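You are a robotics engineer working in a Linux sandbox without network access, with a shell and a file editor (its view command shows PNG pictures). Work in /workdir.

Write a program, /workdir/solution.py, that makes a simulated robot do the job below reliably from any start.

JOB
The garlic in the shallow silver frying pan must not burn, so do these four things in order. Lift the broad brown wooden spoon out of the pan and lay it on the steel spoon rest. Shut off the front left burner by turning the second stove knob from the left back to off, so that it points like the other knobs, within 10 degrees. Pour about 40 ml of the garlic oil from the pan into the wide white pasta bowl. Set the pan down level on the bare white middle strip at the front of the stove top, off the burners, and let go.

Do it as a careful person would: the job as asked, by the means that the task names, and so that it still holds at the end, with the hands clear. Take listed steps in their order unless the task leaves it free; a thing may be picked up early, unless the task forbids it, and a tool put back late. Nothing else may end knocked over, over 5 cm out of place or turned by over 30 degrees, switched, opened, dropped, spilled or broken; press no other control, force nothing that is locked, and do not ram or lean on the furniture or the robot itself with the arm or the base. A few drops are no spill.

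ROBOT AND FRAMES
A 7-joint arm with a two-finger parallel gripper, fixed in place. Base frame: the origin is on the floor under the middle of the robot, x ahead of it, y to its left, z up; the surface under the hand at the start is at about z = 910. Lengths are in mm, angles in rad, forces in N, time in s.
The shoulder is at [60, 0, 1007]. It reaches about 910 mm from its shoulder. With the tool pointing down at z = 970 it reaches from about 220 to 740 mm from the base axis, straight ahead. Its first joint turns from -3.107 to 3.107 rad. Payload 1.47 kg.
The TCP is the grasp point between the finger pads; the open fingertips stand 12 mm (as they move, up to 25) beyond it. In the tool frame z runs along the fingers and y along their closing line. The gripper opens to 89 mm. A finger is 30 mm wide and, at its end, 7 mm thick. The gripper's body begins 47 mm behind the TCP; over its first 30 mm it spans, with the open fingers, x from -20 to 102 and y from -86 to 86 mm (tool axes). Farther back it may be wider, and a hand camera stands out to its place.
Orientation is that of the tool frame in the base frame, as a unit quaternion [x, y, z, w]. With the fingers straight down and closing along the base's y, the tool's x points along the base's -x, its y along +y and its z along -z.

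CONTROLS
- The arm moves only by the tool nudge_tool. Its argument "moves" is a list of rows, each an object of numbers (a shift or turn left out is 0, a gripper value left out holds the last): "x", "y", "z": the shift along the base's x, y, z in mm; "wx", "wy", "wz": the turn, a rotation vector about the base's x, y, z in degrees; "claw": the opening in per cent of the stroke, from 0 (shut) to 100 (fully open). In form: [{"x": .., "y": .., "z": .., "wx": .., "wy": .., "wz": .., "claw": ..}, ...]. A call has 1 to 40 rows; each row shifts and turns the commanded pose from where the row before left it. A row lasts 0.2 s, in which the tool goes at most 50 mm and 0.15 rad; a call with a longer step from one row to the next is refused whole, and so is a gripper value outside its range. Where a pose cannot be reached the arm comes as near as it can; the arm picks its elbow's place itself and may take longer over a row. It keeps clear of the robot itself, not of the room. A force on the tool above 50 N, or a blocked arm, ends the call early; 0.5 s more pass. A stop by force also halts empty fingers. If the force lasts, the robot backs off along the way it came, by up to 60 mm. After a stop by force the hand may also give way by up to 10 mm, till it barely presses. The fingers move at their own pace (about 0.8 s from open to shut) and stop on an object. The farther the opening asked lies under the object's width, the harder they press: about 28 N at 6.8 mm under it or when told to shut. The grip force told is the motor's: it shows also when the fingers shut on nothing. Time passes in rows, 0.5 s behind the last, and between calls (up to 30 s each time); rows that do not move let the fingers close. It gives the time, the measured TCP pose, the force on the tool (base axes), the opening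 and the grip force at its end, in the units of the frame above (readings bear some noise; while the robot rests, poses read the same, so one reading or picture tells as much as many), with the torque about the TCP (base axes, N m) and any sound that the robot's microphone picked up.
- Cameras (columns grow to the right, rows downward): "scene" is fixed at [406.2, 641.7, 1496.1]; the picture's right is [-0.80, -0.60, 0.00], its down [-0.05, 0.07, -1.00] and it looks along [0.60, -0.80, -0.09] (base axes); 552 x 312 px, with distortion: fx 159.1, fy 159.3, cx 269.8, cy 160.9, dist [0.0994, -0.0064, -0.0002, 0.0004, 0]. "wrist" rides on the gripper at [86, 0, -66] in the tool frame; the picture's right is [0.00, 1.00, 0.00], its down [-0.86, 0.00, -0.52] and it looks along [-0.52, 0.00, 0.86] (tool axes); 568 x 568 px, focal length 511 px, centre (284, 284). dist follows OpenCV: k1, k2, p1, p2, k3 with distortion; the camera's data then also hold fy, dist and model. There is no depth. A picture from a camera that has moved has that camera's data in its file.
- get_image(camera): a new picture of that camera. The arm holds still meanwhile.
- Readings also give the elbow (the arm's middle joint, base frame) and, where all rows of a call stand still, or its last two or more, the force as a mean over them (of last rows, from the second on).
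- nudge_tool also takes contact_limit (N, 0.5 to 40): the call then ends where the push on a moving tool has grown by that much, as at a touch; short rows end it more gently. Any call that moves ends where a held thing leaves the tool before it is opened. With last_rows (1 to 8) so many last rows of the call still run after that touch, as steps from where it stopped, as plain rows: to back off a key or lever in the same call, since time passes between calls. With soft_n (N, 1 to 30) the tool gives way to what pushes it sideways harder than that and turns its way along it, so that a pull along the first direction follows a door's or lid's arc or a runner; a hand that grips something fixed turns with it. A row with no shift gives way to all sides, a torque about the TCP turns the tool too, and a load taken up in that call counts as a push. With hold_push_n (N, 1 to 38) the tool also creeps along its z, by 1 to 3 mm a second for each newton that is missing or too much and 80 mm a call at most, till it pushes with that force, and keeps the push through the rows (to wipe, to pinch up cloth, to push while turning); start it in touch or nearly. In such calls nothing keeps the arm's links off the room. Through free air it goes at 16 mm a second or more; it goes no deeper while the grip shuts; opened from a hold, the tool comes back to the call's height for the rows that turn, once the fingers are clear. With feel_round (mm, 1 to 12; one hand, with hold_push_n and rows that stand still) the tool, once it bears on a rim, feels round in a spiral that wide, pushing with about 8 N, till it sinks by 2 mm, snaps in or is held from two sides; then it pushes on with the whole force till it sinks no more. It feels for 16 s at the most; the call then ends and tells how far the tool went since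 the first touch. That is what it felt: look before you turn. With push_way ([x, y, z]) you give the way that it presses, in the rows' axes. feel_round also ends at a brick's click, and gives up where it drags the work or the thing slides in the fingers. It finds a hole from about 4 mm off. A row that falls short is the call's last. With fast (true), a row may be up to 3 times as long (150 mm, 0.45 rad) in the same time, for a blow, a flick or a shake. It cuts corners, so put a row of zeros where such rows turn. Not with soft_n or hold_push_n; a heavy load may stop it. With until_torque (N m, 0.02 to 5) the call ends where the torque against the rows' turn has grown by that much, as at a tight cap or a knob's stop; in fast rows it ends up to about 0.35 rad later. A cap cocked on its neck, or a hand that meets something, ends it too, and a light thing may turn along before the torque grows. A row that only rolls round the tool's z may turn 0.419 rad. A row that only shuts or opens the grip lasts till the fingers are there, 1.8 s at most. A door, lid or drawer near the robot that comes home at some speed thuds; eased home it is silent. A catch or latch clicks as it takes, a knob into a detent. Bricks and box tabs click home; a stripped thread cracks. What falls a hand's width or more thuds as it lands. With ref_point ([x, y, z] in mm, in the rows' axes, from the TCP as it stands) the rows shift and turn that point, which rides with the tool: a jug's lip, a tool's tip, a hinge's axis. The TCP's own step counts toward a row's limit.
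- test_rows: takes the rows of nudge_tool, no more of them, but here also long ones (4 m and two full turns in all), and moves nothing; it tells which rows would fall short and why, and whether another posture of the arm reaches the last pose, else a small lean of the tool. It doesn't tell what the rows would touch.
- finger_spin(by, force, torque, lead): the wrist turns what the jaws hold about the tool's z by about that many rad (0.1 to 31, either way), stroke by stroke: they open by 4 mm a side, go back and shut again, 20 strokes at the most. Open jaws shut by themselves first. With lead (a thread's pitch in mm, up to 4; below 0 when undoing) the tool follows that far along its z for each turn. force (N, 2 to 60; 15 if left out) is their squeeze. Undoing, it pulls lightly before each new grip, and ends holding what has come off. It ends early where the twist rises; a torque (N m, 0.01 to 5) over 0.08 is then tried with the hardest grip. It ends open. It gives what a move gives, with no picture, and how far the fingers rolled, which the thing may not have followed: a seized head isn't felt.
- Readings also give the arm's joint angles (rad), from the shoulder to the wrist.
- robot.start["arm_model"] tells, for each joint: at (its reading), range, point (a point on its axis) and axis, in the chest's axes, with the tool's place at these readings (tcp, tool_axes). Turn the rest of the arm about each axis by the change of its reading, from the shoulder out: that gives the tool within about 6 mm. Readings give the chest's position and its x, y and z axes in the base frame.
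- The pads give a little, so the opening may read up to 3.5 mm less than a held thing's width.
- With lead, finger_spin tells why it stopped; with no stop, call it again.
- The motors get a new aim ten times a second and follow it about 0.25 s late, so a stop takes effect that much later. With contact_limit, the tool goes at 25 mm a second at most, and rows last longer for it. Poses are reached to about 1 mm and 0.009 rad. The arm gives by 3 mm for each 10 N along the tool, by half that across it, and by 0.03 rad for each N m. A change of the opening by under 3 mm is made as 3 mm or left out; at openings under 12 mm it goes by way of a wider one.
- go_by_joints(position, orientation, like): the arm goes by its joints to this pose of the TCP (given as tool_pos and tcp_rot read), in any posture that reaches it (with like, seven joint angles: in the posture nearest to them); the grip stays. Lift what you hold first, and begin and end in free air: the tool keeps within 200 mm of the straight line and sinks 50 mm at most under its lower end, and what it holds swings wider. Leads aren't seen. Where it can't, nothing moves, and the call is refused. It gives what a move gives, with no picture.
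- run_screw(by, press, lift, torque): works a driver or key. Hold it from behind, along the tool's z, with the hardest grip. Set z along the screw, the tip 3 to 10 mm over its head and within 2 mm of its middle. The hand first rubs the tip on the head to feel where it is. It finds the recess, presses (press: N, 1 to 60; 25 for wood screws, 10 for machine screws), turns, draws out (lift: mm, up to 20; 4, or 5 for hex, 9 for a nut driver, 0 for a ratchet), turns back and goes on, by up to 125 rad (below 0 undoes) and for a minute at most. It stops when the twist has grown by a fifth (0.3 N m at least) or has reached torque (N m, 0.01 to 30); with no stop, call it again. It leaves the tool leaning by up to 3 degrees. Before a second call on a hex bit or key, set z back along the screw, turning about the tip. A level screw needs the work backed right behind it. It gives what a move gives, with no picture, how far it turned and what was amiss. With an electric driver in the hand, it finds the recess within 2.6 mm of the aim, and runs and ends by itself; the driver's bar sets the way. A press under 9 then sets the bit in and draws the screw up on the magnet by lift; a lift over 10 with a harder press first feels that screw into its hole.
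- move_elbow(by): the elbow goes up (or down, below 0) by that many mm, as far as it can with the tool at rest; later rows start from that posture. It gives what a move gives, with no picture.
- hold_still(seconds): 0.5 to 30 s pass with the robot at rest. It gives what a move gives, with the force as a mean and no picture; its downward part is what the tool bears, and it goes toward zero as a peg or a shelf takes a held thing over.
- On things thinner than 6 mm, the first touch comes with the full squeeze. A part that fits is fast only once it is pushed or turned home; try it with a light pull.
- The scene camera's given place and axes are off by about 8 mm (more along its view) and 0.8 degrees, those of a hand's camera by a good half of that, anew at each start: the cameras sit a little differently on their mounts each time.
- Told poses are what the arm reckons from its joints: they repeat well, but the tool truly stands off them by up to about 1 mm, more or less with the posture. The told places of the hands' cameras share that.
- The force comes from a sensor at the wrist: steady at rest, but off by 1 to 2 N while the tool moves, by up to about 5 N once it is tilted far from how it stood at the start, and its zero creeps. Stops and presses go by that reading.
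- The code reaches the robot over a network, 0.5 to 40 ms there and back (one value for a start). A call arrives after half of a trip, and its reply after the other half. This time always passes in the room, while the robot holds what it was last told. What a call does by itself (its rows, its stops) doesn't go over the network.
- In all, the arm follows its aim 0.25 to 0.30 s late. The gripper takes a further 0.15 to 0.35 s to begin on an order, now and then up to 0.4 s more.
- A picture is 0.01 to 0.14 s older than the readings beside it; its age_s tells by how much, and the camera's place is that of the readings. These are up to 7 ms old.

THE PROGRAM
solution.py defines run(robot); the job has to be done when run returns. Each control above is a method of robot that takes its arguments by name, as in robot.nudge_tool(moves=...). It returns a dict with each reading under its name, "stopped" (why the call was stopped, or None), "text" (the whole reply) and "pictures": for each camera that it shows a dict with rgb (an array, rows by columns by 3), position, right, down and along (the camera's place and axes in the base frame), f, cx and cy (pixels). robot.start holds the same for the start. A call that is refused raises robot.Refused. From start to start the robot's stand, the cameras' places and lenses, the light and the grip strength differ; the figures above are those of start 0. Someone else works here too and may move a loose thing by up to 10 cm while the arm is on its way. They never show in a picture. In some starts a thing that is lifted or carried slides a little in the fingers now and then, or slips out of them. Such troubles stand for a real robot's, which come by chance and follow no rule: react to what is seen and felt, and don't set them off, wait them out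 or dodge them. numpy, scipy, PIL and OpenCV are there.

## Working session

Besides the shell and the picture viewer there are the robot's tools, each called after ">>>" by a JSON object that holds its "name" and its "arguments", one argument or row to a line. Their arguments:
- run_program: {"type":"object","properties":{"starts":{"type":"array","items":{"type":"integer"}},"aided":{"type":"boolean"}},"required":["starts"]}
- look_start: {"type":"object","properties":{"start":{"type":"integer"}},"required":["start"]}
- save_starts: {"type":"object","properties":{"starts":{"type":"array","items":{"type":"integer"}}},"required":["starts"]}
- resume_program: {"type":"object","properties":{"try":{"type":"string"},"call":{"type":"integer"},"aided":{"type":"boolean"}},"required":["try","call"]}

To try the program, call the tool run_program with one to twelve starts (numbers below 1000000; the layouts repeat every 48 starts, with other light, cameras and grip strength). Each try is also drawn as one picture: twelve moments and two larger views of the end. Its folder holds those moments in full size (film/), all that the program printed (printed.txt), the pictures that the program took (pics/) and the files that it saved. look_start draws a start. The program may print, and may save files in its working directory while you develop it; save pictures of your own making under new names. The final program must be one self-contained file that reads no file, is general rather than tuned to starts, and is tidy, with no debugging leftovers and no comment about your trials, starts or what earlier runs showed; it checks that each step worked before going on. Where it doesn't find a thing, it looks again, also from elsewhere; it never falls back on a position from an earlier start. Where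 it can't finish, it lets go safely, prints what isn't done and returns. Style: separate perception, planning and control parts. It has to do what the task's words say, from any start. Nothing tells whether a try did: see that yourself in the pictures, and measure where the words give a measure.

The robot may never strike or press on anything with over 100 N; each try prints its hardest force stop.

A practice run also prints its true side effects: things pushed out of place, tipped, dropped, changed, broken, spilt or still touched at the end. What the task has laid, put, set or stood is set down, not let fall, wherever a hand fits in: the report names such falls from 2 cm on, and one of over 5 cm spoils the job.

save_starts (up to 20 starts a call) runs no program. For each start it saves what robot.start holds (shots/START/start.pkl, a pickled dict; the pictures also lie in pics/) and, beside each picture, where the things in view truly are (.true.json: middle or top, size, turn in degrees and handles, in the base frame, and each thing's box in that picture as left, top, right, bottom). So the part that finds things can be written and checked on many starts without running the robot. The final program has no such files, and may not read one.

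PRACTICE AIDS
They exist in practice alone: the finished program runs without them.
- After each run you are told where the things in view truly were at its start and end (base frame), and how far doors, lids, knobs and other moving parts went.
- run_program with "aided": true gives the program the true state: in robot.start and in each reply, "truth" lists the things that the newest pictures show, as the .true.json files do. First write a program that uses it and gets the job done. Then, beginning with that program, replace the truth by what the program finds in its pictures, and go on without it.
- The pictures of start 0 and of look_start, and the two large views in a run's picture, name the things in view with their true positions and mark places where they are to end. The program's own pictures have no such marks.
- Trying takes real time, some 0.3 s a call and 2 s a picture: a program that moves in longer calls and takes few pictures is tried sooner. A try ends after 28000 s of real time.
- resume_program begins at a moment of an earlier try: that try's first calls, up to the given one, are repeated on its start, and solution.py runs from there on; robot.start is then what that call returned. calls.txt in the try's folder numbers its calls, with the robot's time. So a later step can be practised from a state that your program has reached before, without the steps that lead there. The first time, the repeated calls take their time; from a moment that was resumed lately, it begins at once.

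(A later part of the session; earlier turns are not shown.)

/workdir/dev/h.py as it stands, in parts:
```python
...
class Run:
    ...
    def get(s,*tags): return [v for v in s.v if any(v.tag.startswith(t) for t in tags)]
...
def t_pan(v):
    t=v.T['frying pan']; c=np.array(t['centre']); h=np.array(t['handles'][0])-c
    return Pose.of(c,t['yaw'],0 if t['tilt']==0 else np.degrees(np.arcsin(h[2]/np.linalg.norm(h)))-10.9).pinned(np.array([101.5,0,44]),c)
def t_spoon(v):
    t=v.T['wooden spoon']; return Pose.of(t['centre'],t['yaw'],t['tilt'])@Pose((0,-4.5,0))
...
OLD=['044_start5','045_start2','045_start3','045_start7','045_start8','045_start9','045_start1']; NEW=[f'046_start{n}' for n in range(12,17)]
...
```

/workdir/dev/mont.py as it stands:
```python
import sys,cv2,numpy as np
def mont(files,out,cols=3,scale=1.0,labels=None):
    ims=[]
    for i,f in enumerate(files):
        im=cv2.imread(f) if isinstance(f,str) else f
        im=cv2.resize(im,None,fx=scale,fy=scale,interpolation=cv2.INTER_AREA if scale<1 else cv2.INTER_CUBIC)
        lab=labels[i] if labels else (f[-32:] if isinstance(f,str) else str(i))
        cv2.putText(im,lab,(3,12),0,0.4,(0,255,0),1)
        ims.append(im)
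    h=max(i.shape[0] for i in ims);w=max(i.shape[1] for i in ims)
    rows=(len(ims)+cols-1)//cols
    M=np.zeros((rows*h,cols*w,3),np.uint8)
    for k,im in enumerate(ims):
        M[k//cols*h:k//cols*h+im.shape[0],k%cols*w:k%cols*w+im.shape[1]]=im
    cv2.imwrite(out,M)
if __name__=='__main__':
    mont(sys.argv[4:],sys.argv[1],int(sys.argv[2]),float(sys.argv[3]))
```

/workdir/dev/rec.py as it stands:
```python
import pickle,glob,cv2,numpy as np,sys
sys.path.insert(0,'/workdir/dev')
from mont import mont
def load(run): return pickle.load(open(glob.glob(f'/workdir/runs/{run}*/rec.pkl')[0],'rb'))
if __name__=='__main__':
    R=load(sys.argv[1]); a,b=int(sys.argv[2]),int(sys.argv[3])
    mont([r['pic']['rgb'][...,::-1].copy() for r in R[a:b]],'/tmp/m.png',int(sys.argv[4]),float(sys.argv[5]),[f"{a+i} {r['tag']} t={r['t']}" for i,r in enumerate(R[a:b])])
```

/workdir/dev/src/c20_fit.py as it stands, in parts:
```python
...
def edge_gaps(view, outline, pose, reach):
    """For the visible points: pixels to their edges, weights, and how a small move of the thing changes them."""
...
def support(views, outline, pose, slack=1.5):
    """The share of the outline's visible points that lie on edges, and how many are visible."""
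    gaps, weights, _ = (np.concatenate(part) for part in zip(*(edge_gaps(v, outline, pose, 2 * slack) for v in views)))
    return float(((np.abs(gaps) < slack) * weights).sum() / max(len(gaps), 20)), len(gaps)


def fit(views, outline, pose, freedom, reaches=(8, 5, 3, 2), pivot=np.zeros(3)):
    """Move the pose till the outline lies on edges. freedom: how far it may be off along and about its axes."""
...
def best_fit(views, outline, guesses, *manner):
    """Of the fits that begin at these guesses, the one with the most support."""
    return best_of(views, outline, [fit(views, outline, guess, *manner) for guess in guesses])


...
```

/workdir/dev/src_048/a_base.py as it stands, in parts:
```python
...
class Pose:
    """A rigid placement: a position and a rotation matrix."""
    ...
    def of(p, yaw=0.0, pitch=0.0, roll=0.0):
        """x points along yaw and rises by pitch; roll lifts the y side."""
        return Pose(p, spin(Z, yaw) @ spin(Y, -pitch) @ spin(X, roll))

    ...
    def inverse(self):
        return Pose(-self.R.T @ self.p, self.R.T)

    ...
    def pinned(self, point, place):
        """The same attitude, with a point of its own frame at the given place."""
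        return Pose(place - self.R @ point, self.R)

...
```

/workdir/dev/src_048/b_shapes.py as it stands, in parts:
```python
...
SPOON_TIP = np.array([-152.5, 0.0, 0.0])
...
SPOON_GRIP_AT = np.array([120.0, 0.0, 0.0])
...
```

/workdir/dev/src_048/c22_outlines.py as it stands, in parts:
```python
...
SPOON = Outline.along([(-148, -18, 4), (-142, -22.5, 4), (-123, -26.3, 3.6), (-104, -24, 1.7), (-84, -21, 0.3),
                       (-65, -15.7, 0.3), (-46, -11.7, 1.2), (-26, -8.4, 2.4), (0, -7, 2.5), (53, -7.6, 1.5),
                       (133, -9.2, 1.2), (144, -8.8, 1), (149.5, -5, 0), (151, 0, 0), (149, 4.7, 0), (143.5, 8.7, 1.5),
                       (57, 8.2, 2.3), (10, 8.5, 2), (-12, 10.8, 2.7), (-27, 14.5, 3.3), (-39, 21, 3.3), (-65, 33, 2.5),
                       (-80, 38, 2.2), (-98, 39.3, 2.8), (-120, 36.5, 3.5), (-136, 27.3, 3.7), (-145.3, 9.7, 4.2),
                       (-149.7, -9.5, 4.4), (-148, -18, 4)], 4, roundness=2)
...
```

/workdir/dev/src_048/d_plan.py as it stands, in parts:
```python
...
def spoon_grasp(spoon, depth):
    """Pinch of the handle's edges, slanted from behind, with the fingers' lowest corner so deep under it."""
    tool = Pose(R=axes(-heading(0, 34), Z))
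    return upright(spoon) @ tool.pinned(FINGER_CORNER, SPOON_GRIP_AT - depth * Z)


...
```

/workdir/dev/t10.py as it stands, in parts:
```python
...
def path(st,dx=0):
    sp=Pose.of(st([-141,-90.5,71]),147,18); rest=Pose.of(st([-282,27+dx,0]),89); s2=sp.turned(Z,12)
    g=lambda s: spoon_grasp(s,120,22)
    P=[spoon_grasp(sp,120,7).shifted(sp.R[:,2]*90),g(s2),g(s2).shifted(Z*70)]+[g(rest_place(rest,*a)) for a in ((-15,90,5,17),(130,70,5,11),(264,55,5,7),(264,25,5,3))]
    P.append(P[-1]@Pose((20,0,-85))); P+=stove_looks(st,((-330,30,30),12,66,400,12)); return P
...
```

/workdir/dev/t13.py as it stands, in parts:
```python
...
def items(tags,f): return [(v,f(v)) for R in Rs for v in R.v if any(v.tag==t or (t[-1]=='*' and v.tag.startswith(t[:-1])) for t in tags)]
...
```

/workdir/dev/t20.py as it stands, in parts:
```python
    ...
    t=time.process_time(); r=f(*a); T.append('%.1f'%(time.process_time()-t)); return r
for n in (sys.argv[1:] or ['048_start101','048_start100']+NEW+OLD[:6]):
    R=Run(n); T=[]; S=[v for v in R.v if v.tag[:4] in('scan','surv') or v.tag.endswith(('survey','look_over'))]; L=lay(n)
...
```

View /workdir/runs/049_start105/film.png

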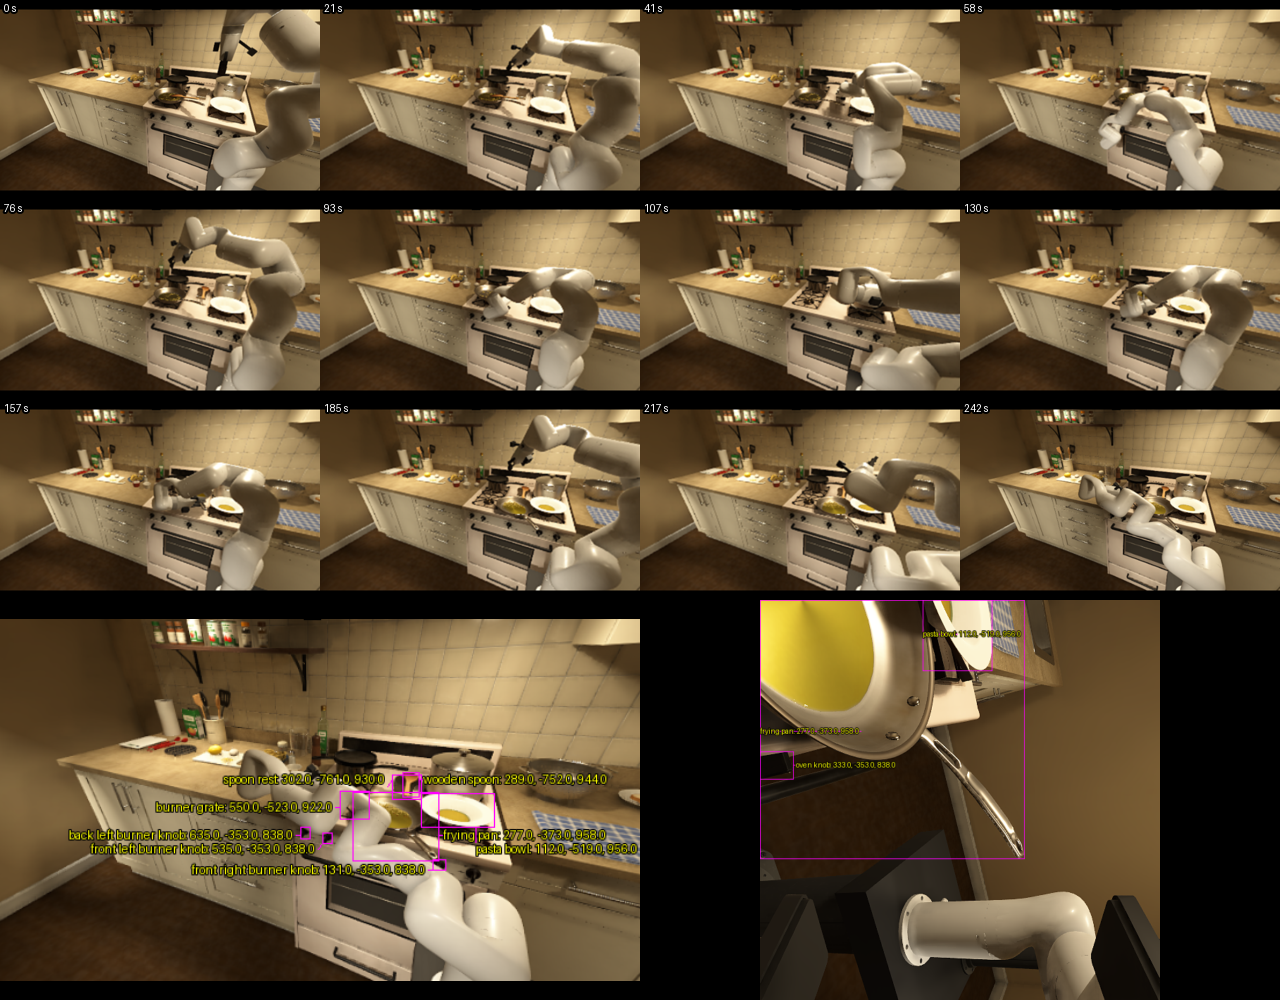

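```bash
cd /workdir/dev; cat > an.py <<'E'
import sys,glob,pickle,re,numpy as np,os
sys.path.insert(0,'/workdir/dev')
from h import *
def tpan(t):
    c=np.array(t['centre']); h=np.array(t['handles'][0])-c
    return Pose.of(c,t['yaw'],0 if t['tilt']==0 else np.degrees(np.arcsin(h[2]/np.linalg.norm(h)))-10.9).pinned(np.array([101.5,0,44]),c)
for d in sorted(sum([glob.glob('/workdir/runs/'+a+'*') for a in sys.argv[1:]],[])):
    rec=pickle.load(open(d+'/rec.pkl','rb')); print(os.path.basename(d))
    for l in open(d+'/log.txt'):
        m=re.match(r'([\d.]+) #(\d+) (\w+) (\w+) ([\d.]+)/[\d.]+ \d+ (\w+) \[(.*?)\] (\S+) (\S+) (\S+) w (\S+) fz (\S+)',l)
        if not m: continue
        i=int(m[2]); T={t['name']:t for t in rec[i]['truth']}; p=np.array(m[7].split(),float)
        if m[3] in('pan_still_at','pan_near','find_pan') or (m[3]=='pan_in_hand' and p[2]<925 and float(m[10])<1):
            if 'frying pan' in T:
                t=tpan(T['frying pan']); print('  ',i,m[3],m[5],p-t.p,'yaw %.1f'%(float(m[8])-t.yaw),'true',t.p,T['frying pan']['tilt'],'w',m[11],'fz',m[12])
    print('   spoon tilt in hand',[(round(np.degrees(np.arcsin(-Pose(*r['tool']).R[2,2]))-34),t['tilt']) for r in rec if 15<r['w']<25 for t in r['truth'] if t['name']=='wooden spoon'])
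E
python3 an.py 049
```

```text
049_start101
   6 find_pan 0.76 [1.2 4.  1. ] yaw 0.4 true [ 497.6 -476.7  934. ] 0 w 89.0 fz -0.1
   18 find_pan 0.63 [-0.   3.8  0.2] yaw 0.2 true [ 497.6 -476.7  934. ] 0 w 89.0 fz 0.0
   19 pan_still_at 0.69 [-2.3  2.9  0.3] yaw -0.1 true [ 497.6 -476.7  934. ] 0 w 52.8 fz -0.1
   20 pan_still_at 0.70 [-3.   1.1 -0.3] yaw -0.2 true [ 497.6 -476.7  934. ] 0 w 52.8 fz -0.3
   40 pan_in_hand 0.86 [-3.  -0.4 -3.7] yaw -0.7 true [ 286.2 -409.7  922.7] 3 w 34.6 fz -10.0
   42 pan_near 0.83 [-1.6  3.8 -2.3] yaw 5.1 true [ 287.8 -410.1  914. ] 0 w 89.0 fz 0.0
   spoon tilt in hand [(18, 17), (17, 16), (7, 10)]
049_start102
   7 find_pan 0.89 [0.6 0.9 0. ] yaw -0.1 true [ 497.6 -576.7  934. ] 0 w 88.8 fz -0.2
   19 find_pan 0.85 [-0.   0.8  0. ] yaw -0.1 true [ 497.6 -576.7  934. ] 0 w 88.8 fz 0.3
   20 pan_still_at 0.70 [-0.4  2.3  1.3] yaw 0.2 true [ 497.6 -576.7  934. ] 0 w 52.8 fz 0.1
   21 pan_still_at 0.75 [-1.  -0.4 -0.1] yaw -1.0 true [ 497.6 -576.7  934. ] 0 w 52.8 fz 0.3
   41 pan_in_hand 0.87 [ 0.6  0.5 -2.4] yaw 0.1 true [ 282.5 -513.4  922.2] 3 w 34.5 fz -9.4
   43 pan_near 0.76 [-0.4 -0.2 -0.4] yaw -1.0 true [ 283.8 -513.1  914. ] 0 w 88.8 fz -0.2
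   spoon tilt in hand [(17, 17), (17, 17), (7, 7)]
049_start103
   6 find_pan 0.91 [-0.7 -0.8 -0.1] yaw -0.3 true [ 547.6 -476.7  934. ] 0 w 88.8 fz 0.5
   18 find_pan 0.83 [-1.2 -1.2  0.1] yaw -0.4 true [ 547.6 -476.7  934. ] 0 w 88.8 fz 0.4
   19 pan_still_at 0.69 [-2.1 -3.1  0.4] yaw -1.0 true [ 547.6 -476.7  934. ] 0 w 52.9 fz 0.4
   20 pan_still_at 0.70 [-1.6 -1.8  1.1] yaw -1.2 true [ 547.6 -476.7  934. ] 0 w 52.9 fz 0.3
   40 pan_in_hand 0.93 [-1.1  0.1 -1.3] yaw 0.2 true [ 333.4 -414.2  921.6] 3 w 36.1 fz -9.8
   42 pan_near 0.78 [-0.9 -1.1 -0.7] yaw 4.8 true [ 333.3 -414.   914. ] 0 w 88.3 fz -0.1
   spoon tilt in hand [(17, 17), (17, 19), (7, 9)]
049_start104
   6 find_pan 0.80 [-1.2 -3.8 -2. ] yaw -0.9 true [ 597.6 -526.7  934. ] 0 w 88.8 fz 0.1
   18 find_pan 0.74 [-1.7 -4.3  0.4] yaw -1.1 true [ 597.6 -526.7  934. ] 0 w 88.4 fz -0.1
   19 pan_still_at 0.52 [-2.4 -4.3  2.3] yaw -0.9 true [ 597.6 -526.7  934. ] 0 w 53.6 fz 0.1
   20 pan_still_at 0.59 [-1.7 -3.8  2.6] yaw -1.1 true [ 597.6 -526.7  934. ] 0 w 53.6 fz -0.2
   40 pan_in_hand 0.86 [-2.3 -2.8  1.6] yaw -1.6 true [ 382.7 -461.   917.8] 3 w 38.4 fz -9.7
   42 pan_near 0.67 [-5.  -5.6 -2.1] yaw -2.7 true [ 384.3 -459.1  914. ] 0 w 88.8 fz 0.2
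   spoon tilt in hand [(17, 17), (17, 17), (7, 7)]
049_start105
   6 find_pan 0.88 [-0.5 -0.4 -1. ] yaw -0.4 true [ 547.6 -526.7  934. ] 0 w 88.9 fz -0.1
   18 find_pan 0.78 [-1.6 -0.8  0. ] yaw -0.6 true [ 547.6 -526.7  934. ] 0 w 88.9 fz 0.6
   19 pan_still_at 0.67 [-1.3 -0.4  1.7] yaw -0.4 true [ 547.6 -526.7  934. ] 0 w 52.9 fz 0.4
   20 pan_still_at 0.69 [-1.7 -2.6  1.9] yaw -1.4 true [ 547.6 -526.7  934. ] 0 w 52.9 fz 0.5
   40 pan_in_hand 0.79 [ 7.3 -1.8  4.8] yaw 1.9 true [ 324.7 -460.9  913.7] 1 w 44.6 fz -9.2
   42 pan_near 0.79 [-2.9  0.  -1.2] yaw 3.5 true [ 327.8 -460.9  914. ] 0 w 88.9 fz 0.4
   51 find_pan 0.82 [-1.9  0.5 -0.9] yaw 41.3 true [ 327.8 -460.9  914. ] 0 w 88.9 fz 0.8
   52 pan_still_at 0.51 [-1.9 -3.4  0. ] yaw 40.7 true [ 327.8 -460.9  914. ] 0 w 52.9 fz 0.6
   58 find_pan 0.68 [-3.2  5.2 -0.7] yaw -48.2 true [ 327.8 -460.9  914. ] 0 w 88.9 fz 0.6
   59 pan_still_at 0.49 [-1.4  1.6 -0.8] yaw -47.6 true [ 327.8 -460.9  914. ] 0 w 52.9 fz -0.2
   spoon tilt in hand [(17, 17), (17, 17), (7, 7)]
049_start106
   6 find_pan 0.88 [ 0.5  0.1 -0.1] yaw -0.1 true [ 497.6 -476.7  934. ] 0 w 88.8 fz -0.5
   18 find_pan 0.82 [ 0.2 -0.5  0.5] yaw -0.2 true [ 497.6 -476.7  934. ] 0 w 88.8 fz -0.3
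   19 pan_still_at 0.53 [0.2 0.2 1.2] yaw 0.0 true [ 497.6 -476.7  934. ] 0 w 52.7 fz -0.4
   20 pan_still_at 0.65 [ 0.4 -0.4  1.7] yaw -0.7 true [ 497.6 -476.7  934. ] 0 w 52.7 fz -0.4
   40 pan_in_hand 0.59 [10.8  0.7  3.7] yaw 4.5 true [ 273.9 -414.1  917.1] 1 w 36.8 fz -8.7
   42 pan_near 0.77 [ 0.1 -0.5  0.1] yaw 4.4 true [ 279.2 -412.8  914. ] 0 w 88.8 fz -0.2
   spoon tilt in hand [(18, 21), (9, 13), (-1, 4)]
```

```bash
cd /workdir/dev; cat > t41.py <<'E'
from h import *
import re
def logged(n,fn):
    out={}
    for l in open(f'/workdir/runs/{n}/log.txt'):
        m=re.match(r'([\d.]+) #(\d+) (\w+) (\w+) ([\d.]+)/[\d.]+ \d+ (\w+) \[(.*?)\] (\S+) (\S+) (\S+) w (\S+) fz (\S+)',l)
        if m and m[3]==fn: out[int(m[2])]=(np.array(m[7].split(),float),float(m[8]),float(m[9]),float(m[10]),float(m[5]))
    return out
if __name__=='__main__':
  ims=[]
  for n in ('049_start105','049_start106'):
    r=Run(n); L=logged(n,'pan_in_hand')
    for i,(p,yaw,pitch,lean,s) in L.items():
        v=r.v[i]; t=v.T['frying pan']; tp=t_pan(v)
        print(n[-3:],i,s,'w',v.jaw_width,p-tp.p,'yaw %.1f pitch %.1f/%.1f lean %.1f/%d'%(yaw-tp.yaw,pitch,tp.pitch,lean,t['tilt']))
    for i in (37,38,39,40): ims.append(r.v[i].rgb[...,::-1].copy())
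  mont(ims,'/tmp/m.png',4,0.8)
E
python3 t41.py
```

```text
105 21 0.74 w 38.2 [-2.3 -3.9 -1.1] yaw -1.1 pitch -0.8/-1.4 lean 0.8/3
105 22 0.71 w 38.2 [-2.4 -4.4 -1.1] yaw -1.4 pitch -0.3/-1.0 lean 0.3/3
105 23 0.85 w 38.2 [-3.2 -2.9  0.8] yaw -1.4 pitch -0.5/-0.7 lean 0.7/2
105 24 0.74 w 40.7 [-4.  -0.3  1.2] yaw -1.3 pitch 27.7/27.7 lean 27.7/27
105 25 0.71 w 40.7 [-2.6 -0.6  1.1] yaw -1.1 pitch 32.1/32.2 lean 32.1/32
105 26 0.73 w 40.7 [-4.2 -0.6  1.1] yaw -1.6 pitch 35.6/35.5 lean 35.6/35
105 27 0.72 w 40.7 [-3.6 -0.4  0.9] yaw -1.5 pitch 36.4/36.3 lean 36.4/36
105 28 0.81 w 40.3 [-0.   0.7  2.4] yaw -0.6 pitch 25.6/25.5 lean 25.6/25
105 29 0.79 w 40.3 [-2.7 -0.5  0.5] yaw -0.7 pitch -0.1/-0.3 lean 0.3/2
105 30 0.72 w 40.3 [-2.  -1.4  1.5] yaw -1.1 pitch -0.3/-0.3 lean 0.5/2
105 31 0.77 w 40.3 [ 2.  -0.2  3.4] yaw 0.2 pitch 25.8/26.0 lean 25.8/26
105 32 0.74 w 40.3 [13.5 -5.6  5.5] yaw 1.4 pitch 32.6/34.0 lean 32.7/34
105 33 0.79 w 40.3 [-5.  -0.5  1.5] yaw -1.2 pitch 38.9/38.8 lean 39.1/38
105 34 0.73 w 40.0 [-2.9  0.8  0.2] yaw -1.3 pitch 38.5/38.2 lean 38.5/38
105 35 0.75 w 40.0 [-2.5  0.2  1.5] yaw -0.2 pitch 26.3/26.3 lean 26.3/26
105 36 0.77 w 40.7 [-1.9 -1.7  2.3] yaw -0.4 pitch 0.4/0.9 lean 0.5/1
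105 37 0.81 w 42.8 [ 6.  -2.8  4.4] yaw 0.5 pitch 0.3/1.3 lean 1.1/1
105 38 0.8 w 42.8 [ 7.4 -1.7  1. ] yaw 0.6 pitch -1.3/-1.4 lean 4.2/5
105 39 0.85 w 44.6 [ 9.2 -0.4  4.1] yaw 1.8 pitch -2.0/-1.0 lean 3.2/3
105 40 0.79 w 44.6 [ 7.3 -1.8  4.8] yaw 1.9 pitch 0.0/1.3 lean 0.1/1
106 21 0.74 w 36.3 [ 0.4 -0.7 -1.8] yaw -0.2 pitch -2.5/-3.3 lean 2.5/4
106 22 0.74 w 36.3 [-0.3 -1.8 -2.3] yaw -0.9 pitch 0.0/-1.0 lean 0.1/3
106 23 0.74 w 36.3 [-1.9 -0.4 -3.5] yaw -0.8 pitch 0.5/-0.7 lean 0.5/2
106 24 0.8 w 36.3 [ 0.6  1.3 -0.3] yaw 0.1 pitch 25.4/24.9 lean 25.4/25
106 25 0.74 w 36.3 [-0.7  0.9 -0.5] yaw -0.7 pitch 31.8/31.4 lean 31.8/31
106 26 0.71 w 36.3 [-0.6  1.6 -0.3] yaw -0.1 pitch 35.2/34.7 lean 35.2/34
106 27 0.75 w 36.3 [-0.7  1.2 -0.7] yaw -0.1 pitch 36.7/36.3 lean 36.7/36
106 28 0.82 w 35.3 [ 1.1  2.3 -0.3] yaw 0.7 pitch 25.0/24.6 lean 25.1/24
106 29 0.8 w 35.3 [2.7 1.6 1.2] yaw 0.2 pitch -0.6/-0.6 lean 0.8/3
106 30 0.75 w 35.3 [ 0.4  0.6 -2. ] yaw 0.4 pitch 0.7/0.1 lean 1.0/2
106 31 0.88 w 36.8 [ 5.1 -2.9 -2.9] yaw 1.7 pitch 26.3/26.6 lean 26.3/26
106 32 0.85 w 35.9 [ 6.2 -2.2 -2.3] yaw 3.0 pitch 33.7/34.2 lean 33.7/34
106 33 0.77 w 34.4 [ 7.9 -2.9 -0.9] yaw 3.3 pitch 36.2/37.2 lean 36.2/37
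106 34 0.8 w 32.3 [ 7.1 -2.4 -1.5] yaw 3.9 pitch 37.7/38.7 lean 37.7/38
106 35 0.8 w 32.3 [ 7.6 -2.  -3.2] yaw 3.4 pitch 26.8/27.0 lean 26.8/27
106 36 0.58 w 35.9 [12.   0.5  0.7] yaw 4.5 pitch 3.3/4.0 lean 3.4/4
106 37 0.56 w 36.3 [10.1  2.9 -0.4] yaw 3.6 pitch 0.3/0.5 lean 0.5/3
106 38 0.39 w 36.8 [21.6 12.7 -5.5] yaw 8.7 pitch -1.4/-2.2 lean 5.3/14
106 39 0.5 w 36.8 [13.2  2.6  4.2] yaw 5.0 pitch -2.8/-1.4 lean 4.1/5
106 40 0.59 w 36.8 [10.8  0.7  3.7] yaw 4.5 pitch -0.4/0.5 lean 0.5/1
```

View /tmp/m.png

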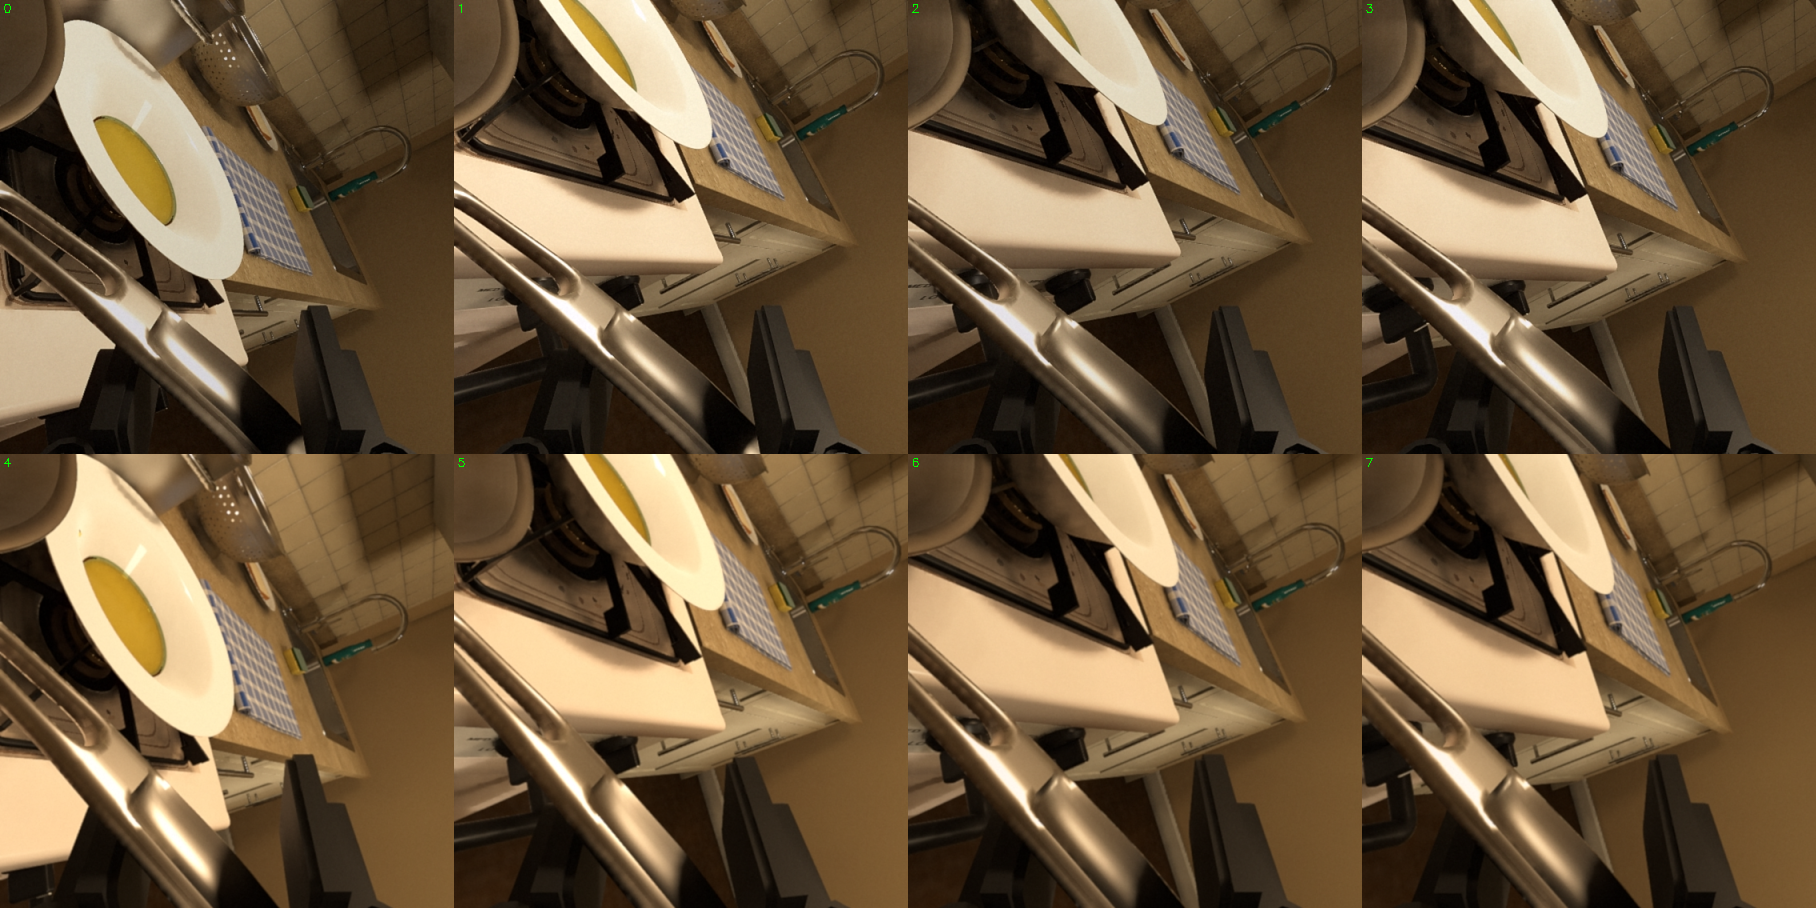

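```bash
cd /workdir/dev; python3 - <<'E'
from h import *
r=Run('046_start12'); print(r.rec[30].keys()); 
for i,x in enumerate(r.rec):
    if i>17: print(i,x['tag'],{k:v for k,v in x.items() if k not in('pic','truth','tool','tag')})
r=Run('049_start106')
for i in range(35,42): print(i,r.v[i].T['frying pan'],r.v[i].tool.p)
E
head -c 1500 ../runs/049_start106/calls.txt | tail -5; ls ../runs/049_start106/pics | tail -3; cat ../runs/049_start106/pics/$(ls ../runs/049_start106/pics | grep json | tail -1) | head -c 600
```

```text
dict_keys(['tag', 'pic', 'truth', 'tool', 'w', 't', 'q'])
18 knob3 {'w': 32.3, 't': 64.3, 'q': array([-0.1,  0.8,  0.2,  2. , -1.5,  1.7,  2.7])}
19 bowl {'w': 88.4, 't': 70.1, 'q': array([-0.1, -0.4, -0.5,  1.8, -0.7,  1.3,  0.1])}
20 pan1 {'w': 88.4, 't': 72.0, 'q': array([ 0. , -0.2, -0.6,  1.6, -0.4,  1.1,  0.1])}
21 pan0 {'w': 88.4, 't': 73.8, 'q': array([ 0. , -0.2, -0.2,  1.9, -1. ,  1.2,  0.7])}
22 prepan0 {'w': 52.4, 't': 77.0, 'q': array([-0.6, -0.1,  0.6,  2.4, -1.3,  1.7,  1.2])}
23 prepan1 {'w': 52.4, 't': 78.6, 'q': array([-0.7,  0. ,  0.5,  2.4, -1.5,  1.5,  1.2])}
24 pan_in {'w': 52.4, 't': 84.2, 'q': array([-0.7,  0. ,  0.4,  2.4, -1.6,  1.4,  1.5])}
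25 pan_shut {'w': 36.4, 't': 86.0, 'q': array([-0.7,  0. ,  0.4,  2.4, -1.6,  1.4,  1.4])}
26 pan_lift {'w': 36.4, 't': 89.1, 'q': array([-0.7, -0. ,  0.4,  2.4, -1.6,  1.4,  1.4])}
27 bowl0 {'w': 36.4, 't': 94.5, 'q': array([-0.6, -0. ,  0.5,  2.4, -1.1,  1.9,  1.4])}
28 prepour {'w': 36.4, 't': 102.0, 'q': array([-0.3, -0.8,  0.1,  2.5, -1. ,  2.4,  0.6])}
29 pour {'w': 36.4, 't': 109.3, 'q': array([-0.3, -0.7,  0. ,  2.4, -1.1,  2.4,  0.4])}
30 bowl1 {'w': 36.4, 't': 118.7, 'q': array([-0.5, -0. ,  0.3,  2.4, -1.1,  1.9,  1.4])}
31 prepour {'w': 36.4, 't': 125.8, 'q': array([-0.3, -0.8,  0.1,  2.5, -1. ,  2.4,  0.6])}
32 pour {'w': 35.7, 't': 134.0, 'q': array([-0.3, -0.6,  0. ,  2.3, -1.1,  2.4,  0.2])}
33 bowl1 {'w': 35.7, 't': 143.6, 'q': array([-0.5, -0. ,  0.3,  2.4, -1.1,  1.9,  1.4])}
34 low {'w': 35.7, 't': 146.6, 'q': array([-0.4, -0. ,  0.3,  2.4, -0.9,  1.9,  1.6])}
35 low2 {'w': 35.7, 't': 150.4, 'q': array([-0.4, -0. ,  0.3,  2.5, -0.9,  1.9,  1.5])}
36 released {'w': 54.4, 't': 159.6, 'q': array([-0.4, -0. ,  0.3,  2.5, -1. ,  1.9,  1.4])}
37 end0 {'w': 88.4, 't': 167.0, 'q': array([-0.1, -0.6, -0.2,  2. , -0.8,  1.3,  0.4])}
38 end1 {'w': 88.4, 't': 169.1, 'q': array([-0.1, -0.6, -0.6,  1.8, -0.6,  1.3, -0.1])}
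35 {'name': 'frying pan', 'centre': [13.0, -259.0, 1114.0], 'size': [468.0, 265.0, 88.0], 'yaw': 98.0, 'tilt': 27, 'foot_top_z': [966.0, 1261.0], 'handles': [[-5.0, -141.0, 1207.0]]} [  -4.2 -162.7 1189.1]
36 {'name': 'frying pan', 'centre': [263.0, -333.0, 1057.0], 'size': [468.0, 265.0, 88.0], 'yaw': 106.0, 'tilt': 4, 'foot_top_z': [993.0, 1121.0], 'handles': [[220.0, -193.0, 1096.0]]} [ 221.5 -218.  1088.5]
37 {'name': 'frying pan', 'centre': [282.0, -378.0, 1029.0], 'size': [468.0, 265.0, 88.0], 'yaw': 121.0, 'tilt': 3, 'foot_top_z': [978.0, 1081.0], 'handles': [[205.0, -251.0, 1059.0]]} [ 212.4 -275.  1053.2]
38 {'name': 'frying pan', 'centre': [253.0, -327.0, 987.0], 'size': [468.0, 265.0, 88.0], 'yaw': 113.0, 'tilt': 14, 'foot_top_z': [903.0, 1070.0], 'handles': [[187.0, -192.0, 1010.0]]} [ 192.6 -218.3 1003.8]
39 {'name': 'frying pan', 'centre': [232.0, -325.0, 964.0], 'size': [468.0, 265.0, 88.0], 'yaw': 116.0, 'tilt': 5, 'foot_top_z': [900.0, 1027.0], 'handles': [[164.0, -192.0, 989.0]]} [ 168.7 -217.5  983. ]
40 {'name': 'frying pan', 'centre': [228.0, -324.0, 962.0], 'size': [468.0, 265.0, 88.0], 'yaw': 117.0, 'tilt': 1, 'foot_top_z': [916.0, 1009.0], 'handles': [[160.0, -192.0, 992.0]]} [ 165.1 -217.1  986.7]
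41 {'name': 'frying pan', 'centre': [230.0, -324.0, 958.0], 'size': [468.0, 265.0, 88.0], 'yaw': 119.0, 'tilt': 0, 'foot_top_z': [914.0, 1002.0], 'handles': [[158.0, -194.0, 988.0]]} [ 329.6 -266.7 1239.3]
69 96.4 s get_image
70 104.3 s nudge_tool
71 104.3 s get_image
72 106.5 s nudge_tool
73 106.5 s get_145_wrist.png
147_wrist.json
147_wrist.png
{"position": [332.0, -343.8, 1364.0], "right": [-0.6267, -0.7543, 0.1954], "down": [-0.7759, 0.6272, -0.0679], "along": [-0.0713, -0.1942, -0.9784], "f": 510.9, "cx": 284.0, "cy": 284.0, "age_s": 0.031}
```

```bash
cd /workdir/dev; python3 - <<'E'
from h import *
r=Run('045_start7')
for i,v in enumerate(r.v[:22]):
    print(i,v.tag,[(t['name'][:5],t['centre'],t['yaw']) for t in v.r['truth'] if t['name'] in('frying pan',)])
E
python3 rec.py 049_start105 41 52 4 0.7
```

```text
0 start [('fryin', [458.0, -429.0, 978.0], 152.0)]
1 scan0 [('fryin', [458.0, -429.0, 978.0], 152.0)]
2 scan1 [('fryin', [458.0, -429.0, 978.0], 152.0)]
3 survey0 [('fryin', [458.0, -429.0, 978.0], 152.0)]
4 survey1 [('fryin', [458.0, -429.0, 978.0], 152.0)]
5 survey2 [('fryin', [458.0, -429.0, 978.0], 152.0)]
6 survey3 [('fryin', [458.0, -429.0, 978.0], 152.0)]
7 survey4 [('fryin', [458.0, -429.0, 978.0], 152.0)]
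8 prespoon [('fryin', [458.0, -429.0, 978.0], 152.0)]
9 spoon_shut [('fryin', [458.0, -429.0, 978.0], 152.0)]
10 spoon_up [('fryin', [458.0, -429.0, 978.0], 152.0)]
11 spoon_stage [('fryin', [458.0, -429.0, 978.0], 152.0)]
12 spoon_over [('fryin', [458.0, -429.0, 978.0], 152.0)]
13 laid [('fryin', [472.0, -435.0, 978.0], 148.0)]
14 laid2 [('fryin', [472.0, -435.0, 978.0], 148.0)]
15 knobs [('fryin', [472.0, -435.0, 978.0], 148.0)]
16 knob1 [('fryin', [472.0, -435.0, 978.0], 148.0)]
17 knob2 [('fryin', [472.0, -435.0, 978.0], 148.0)]
18 knob3 [('fryin', [472.0, -435.0, 978.0], 148.0)]
19 pan0 [('fryin', [472.0, -435.0, 978.0], 148.0)]
20 pan1 [('fryin', [472.0, -435.0, 978.0], 148.0)]
21 bowl [('fryin', [472.0, -435.0, 978.0], 148.0)]
```

View /tmp/m.png

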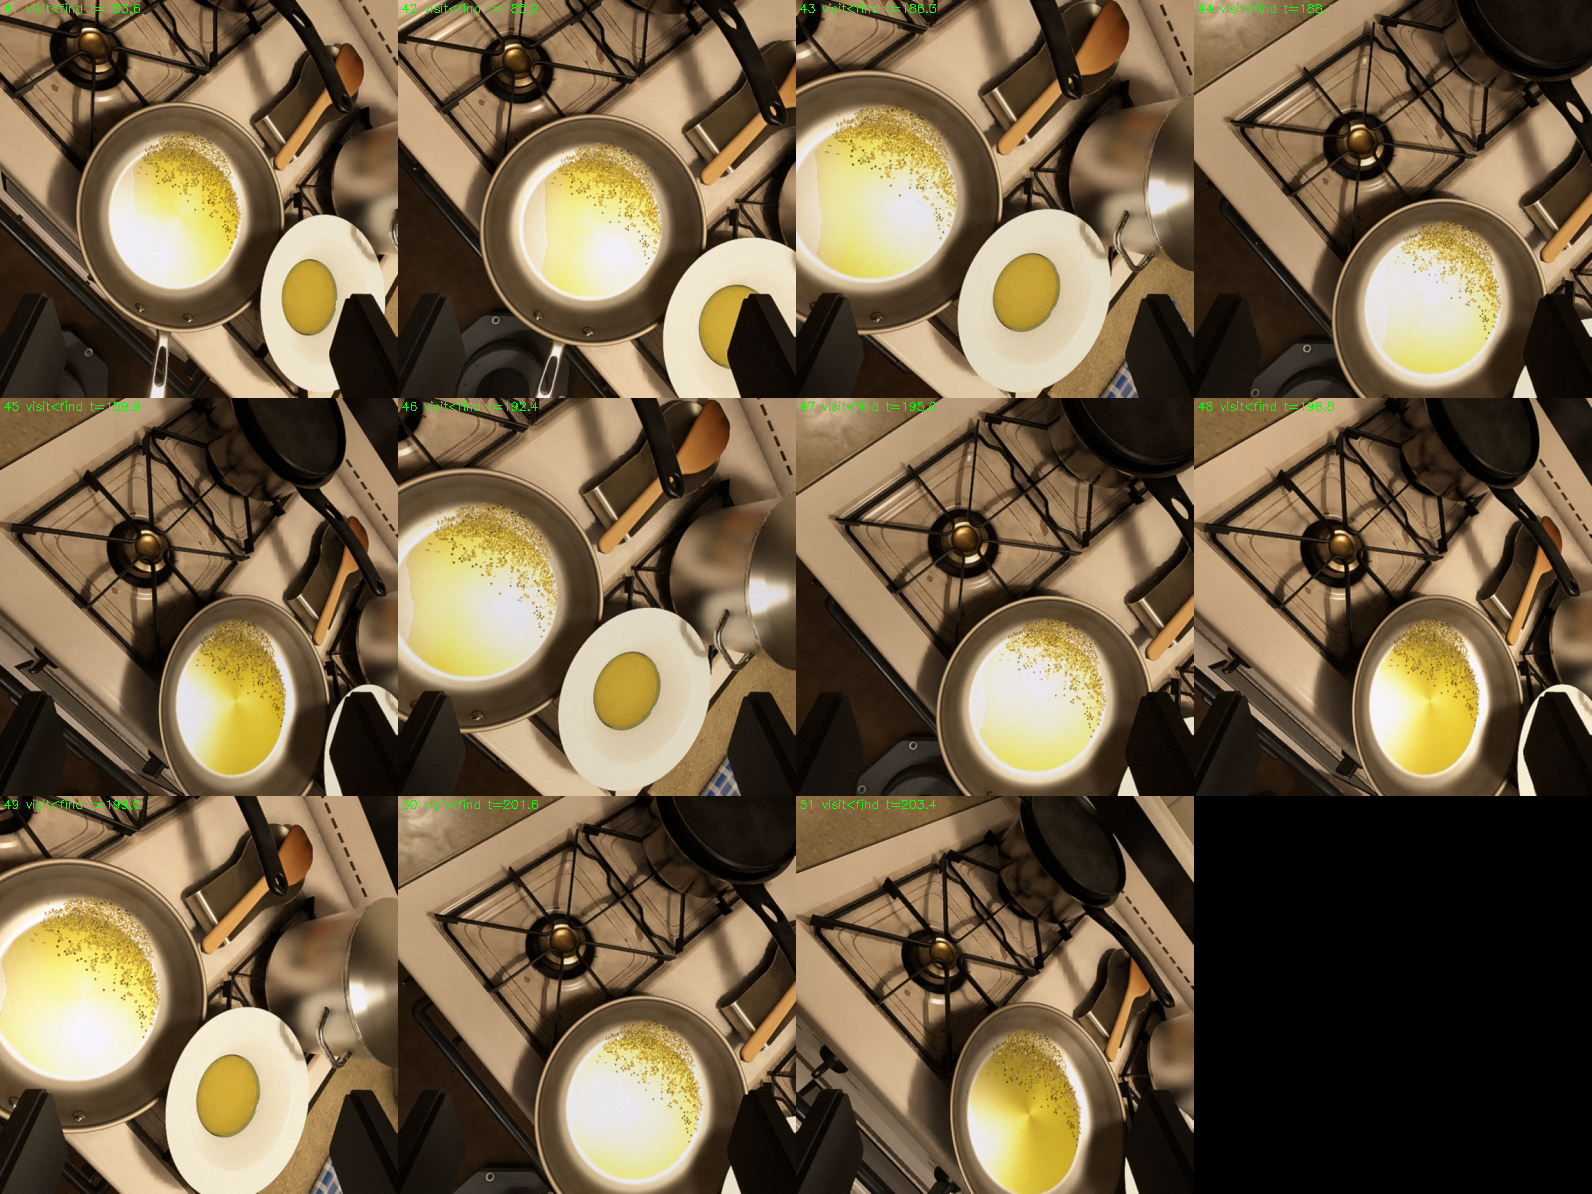

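```bash
cd /workdir/dev; cat > t42.py <<'E'
from h import *
def cost(v,p):
    gaps,w,_=edge_gaps(v,SPOON,p,4); return (np.minimum(np.abs(gaps),2)*w+2*(1-w)).mean()
def droop(v,e):
    G=[e@Pose.of((0,0,0),pitch=d).pinned(SPOON_GRIP_AT,SPOON_GRIP_AT) for d in range(0,31,3)]
    F=[fit([v],SPOON,g,FR,(10,6,4,3,2),SPOON_GRIP_AT) for g in G]
    p=min(F,key=lambda p:cost(v,p)); return (e.inverse()@p).pitch,cost(v,p)
FR=(1,1,1,1,3,1)
for n in ['048_start101','048_start100']+['049_start10%d'%i for i in range(1,7)]+NEW+OLD[:6]:
    r=Run(n); V=[v for v in r.v if 15<v.jaw_width<25 and 'knob' not in v.tag and 'spoon_shut' not in v.tag]
    sp=Pose.of((0,0,0)); out=[]
    e0=spoon_grasp(sp,22).inverse()
    for v in V:
        e=v.tool@e0; t=[t for t in v.r.get('truth',[]) if t['name']=='wooden spoon']
        s='%4.1f(%.2f)'%droop(v,e)
        if t:
            ts=t_spoon(v); off=e.inverse()(ts(SPOON_GRIP_AT))-SPOON_GRIP_AT; s+='[%4.1f|%d,%d]'%(t[0]['tilt']-e.pitch,off[0],off[2])
        out.append(s)
    print(n,*out)
E
python3 t42.py
```

```text
048_start101 -1.3(0.76)  4.6(0.75)  3.6(1.09)  6.4(0.72)  8.4(0.91) 10.1(0.92)  9.6(0.89)  9.7(1.09)
048_start100 -0.9(0.74) -0.7(0.63)  1.5(0.60)
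049_start101  0.4(0.81)[-0.8|-3,-2]  4.3(0.82)[-0.6|-2,-2]  4.7(1.00)[ 3.0|-2,0]
049_start102 -0.7(0.62)[-0.5|-3,-1]  2.4(0.48)[ 0.1|-2,0]  1.6(0.40)[-0.2|-2,0]
049_start103 -0.5(0.99)[-0.3|-3,0]  2.4(0.66)[ 1.8|-3,-3]  4.5(0.62)[ 2.3|-4,-1]
049_start104 -0.4(1.06)[-0.1|-4,-1]  1.7(0.74)[ 0.1|-4,0] -0.3(0.71)[ 0.2|-5,0]
049_start105 -0.9(0.91)[-0.5|-2,0]  2.0(0.71)[-0.1|-1,0] -0.3(0.73)[-0.1|-1,0]
049_start106 12.0(1.09)[ 3.5|-6,-14] 13.1(1.19)[ 3.6|-5,-14] 11.5(1.22)[ 4.6|-5,-12]
046_start12 -0.7(0.85)[-0.9|-3,-2]  2.0(0.74)[-0.6|-3,-2] -0.0(0.58)[-0.7|-4,-2]
046_start13  2.1(0.77)[-1.2|-2,-2]  1.9(0.74)[-0.8|-2,-1] -0.3(0.65)[-1.0|-2,-2]
046_start14 -0.8(0.81)[-1.1|-2,-2]  1.6(0.63)[-0.8|-2,0] -0.2(0.48)[-0.8|-3,-1]
046_start15 -1.0(0.77)[-1.1|-2,-2]  2.4(0.79)[-0.9|-3,-2]  0.1(0.62)[-0.9|-4,-1]
046_start16 -0.2(0.87)[-1.2|-4,-1]  1.8(0.68)[-1.1|-3,-1] -0.2(0.57)[-1.3|-3,-2]
044_start5 -0.0(0.91)[-0.9|-3,-3]  2.6(1.00)[-1.2|-2,-3]  2.1(0.54)[-0.4|-2,-2]
045_start2 -1.3(0.89)[-1.2|-3,-2] -0.1(0.81)[-0.9|-4,-2] -0.5(0.84)[-1.1|-3,-2]
045_start3 -0.8(0.76)[-0.9|-4,-1]  2.4(0.69)[-1.2|-3,-2]  0.0(0.54)[-1.0|-4,-2]
045_start7  0.1(0.77)[-0.8|-2,-2]  1.0(0.72)[-0.9|-2,-2]  0.1(0.41)[-0.4|-2,-1]
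045_start8  1.3(0.74)[-0.9|-2,-2]  2.7(0.80)[-1.0|-1,-3]  5.3(0.73)[ 2.3|-1,-2]
045_start9 -0.6(0.61)[-0.7|-3,0]  2.0(0.75)[-1.2|-2,-1] -0.0(0.54)[-1.2|-3,-2]
```

```bash
cd /workdir/dev; cat > t42.py <<'E'
from h import *
def sag(v,e,FR):
    G=[e@Pose.of((0,0,0),pitch=d).pinned(SPOON_GRIP_AT,SPOON_GRIP_AT-[2,0,lower]) for d in (0,6,12,18,26) for lower in (1,12)]
    p=best_fit([v],SPOON,G,FR,(12,8,5,3,2),SPOON_GRIP_AT); return -e.inverse()(p(SPOON_TIP))[2],support([v],SPOON,p)[0]
for n in ['048_start101','048_start100']+['049_start10%d'%i for i in range(1,7)]+NEW+OLD[:6]:
    r=Run(n); V=[v for v in r.v if 15<v.jaw_width<25 and 'knob' not in v.tag and 'spoon_shut' not in v.tag]
    sp=Pose.of((0,0,0)); out=[]
    e0=spoon_grasp(sp,22).inverse()
    for v in V:
        e=v.tool@e0; t=[t for t in v.r.get('truth',[]) if t['name']=='wooden spoon']
        s='%3.0f(%.2f)'%sag(v,e,(1,1,5,1,3,1))
        if t: s+='[%3.0f]'%-e.inverse()(t_spoon(v)(SPOON_TIP))[2]
        out.append(s)
    print(n,*out)
E
python3 t42.py
```

```text
048_start101  17(0.89)  24(0.83)  40(0.67)  31(0.83)  46(0.74)  51(0.67)  50(0.87)  51(0.67)
048_start100  -3(0.81)  -2(0.87)  16(0.88)
049_start101  21(0.84)[ -1]  21(0.78)[ -0]  20(0.71)[ 15]
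049_start102  14(0.93)[ -1]  18(0.93)[  1]  16(0.93)[ -0]
049_start103  18(0.82)[ -1]   3(0.78)[ 12]  24(0.80)[ 13]
049_start104  -4(0.80)[  1]  17(0.82)[  0]  14(0.85)[  1]
049_start105  16(0.86)[ -2]   3(0.80)[ -0]  15(0.84)[ -1]
049_start106  40(0.82)[ 31]  41(0.64)[ 32]  39(0.77)[ 35]
046_start12  -3(0.70)[ -2]  17(0.79)[ -0]  15(0.90)[ -1]
046_start13  -3(0.85)[ -3]  17(0.83)[ -2]  14(0.85)[ -3]
046_start14  -3(0.85)[ -3]  16(0.85)[ -3]  13(0.95)[ -2]
046_start15  17(0.85)[ -3]  19(0.76)[ -2]  15(0.85)[ -3]
046_start16  -3(0.93)[ -4]  12(0.87)[ -3]  14(0.90)[ -4]
044_start5  19(0.80)[ -1]  22(0.70)[ -2]  17(0.86)[  1]
045_start2  -4(0.84)[ -3]  -0(0.80)[ -2]  -4(0.82)[ -3]
045_start3  18(0.79)[ -3]   4(0.87)[ -3]  14(0.90)[ -2]
045_start7  18(0.85)[ -1]   4(0.89)[ -2]   2(0.95)[ -0]
045_start8  17(0.88)[ -2]  13(0.84)[ -2]  25(0.78)[ 14]
045_start9  -2(0.80)[ -2]  18(0.80)[ -4]  16(0.88)[ -3]
```

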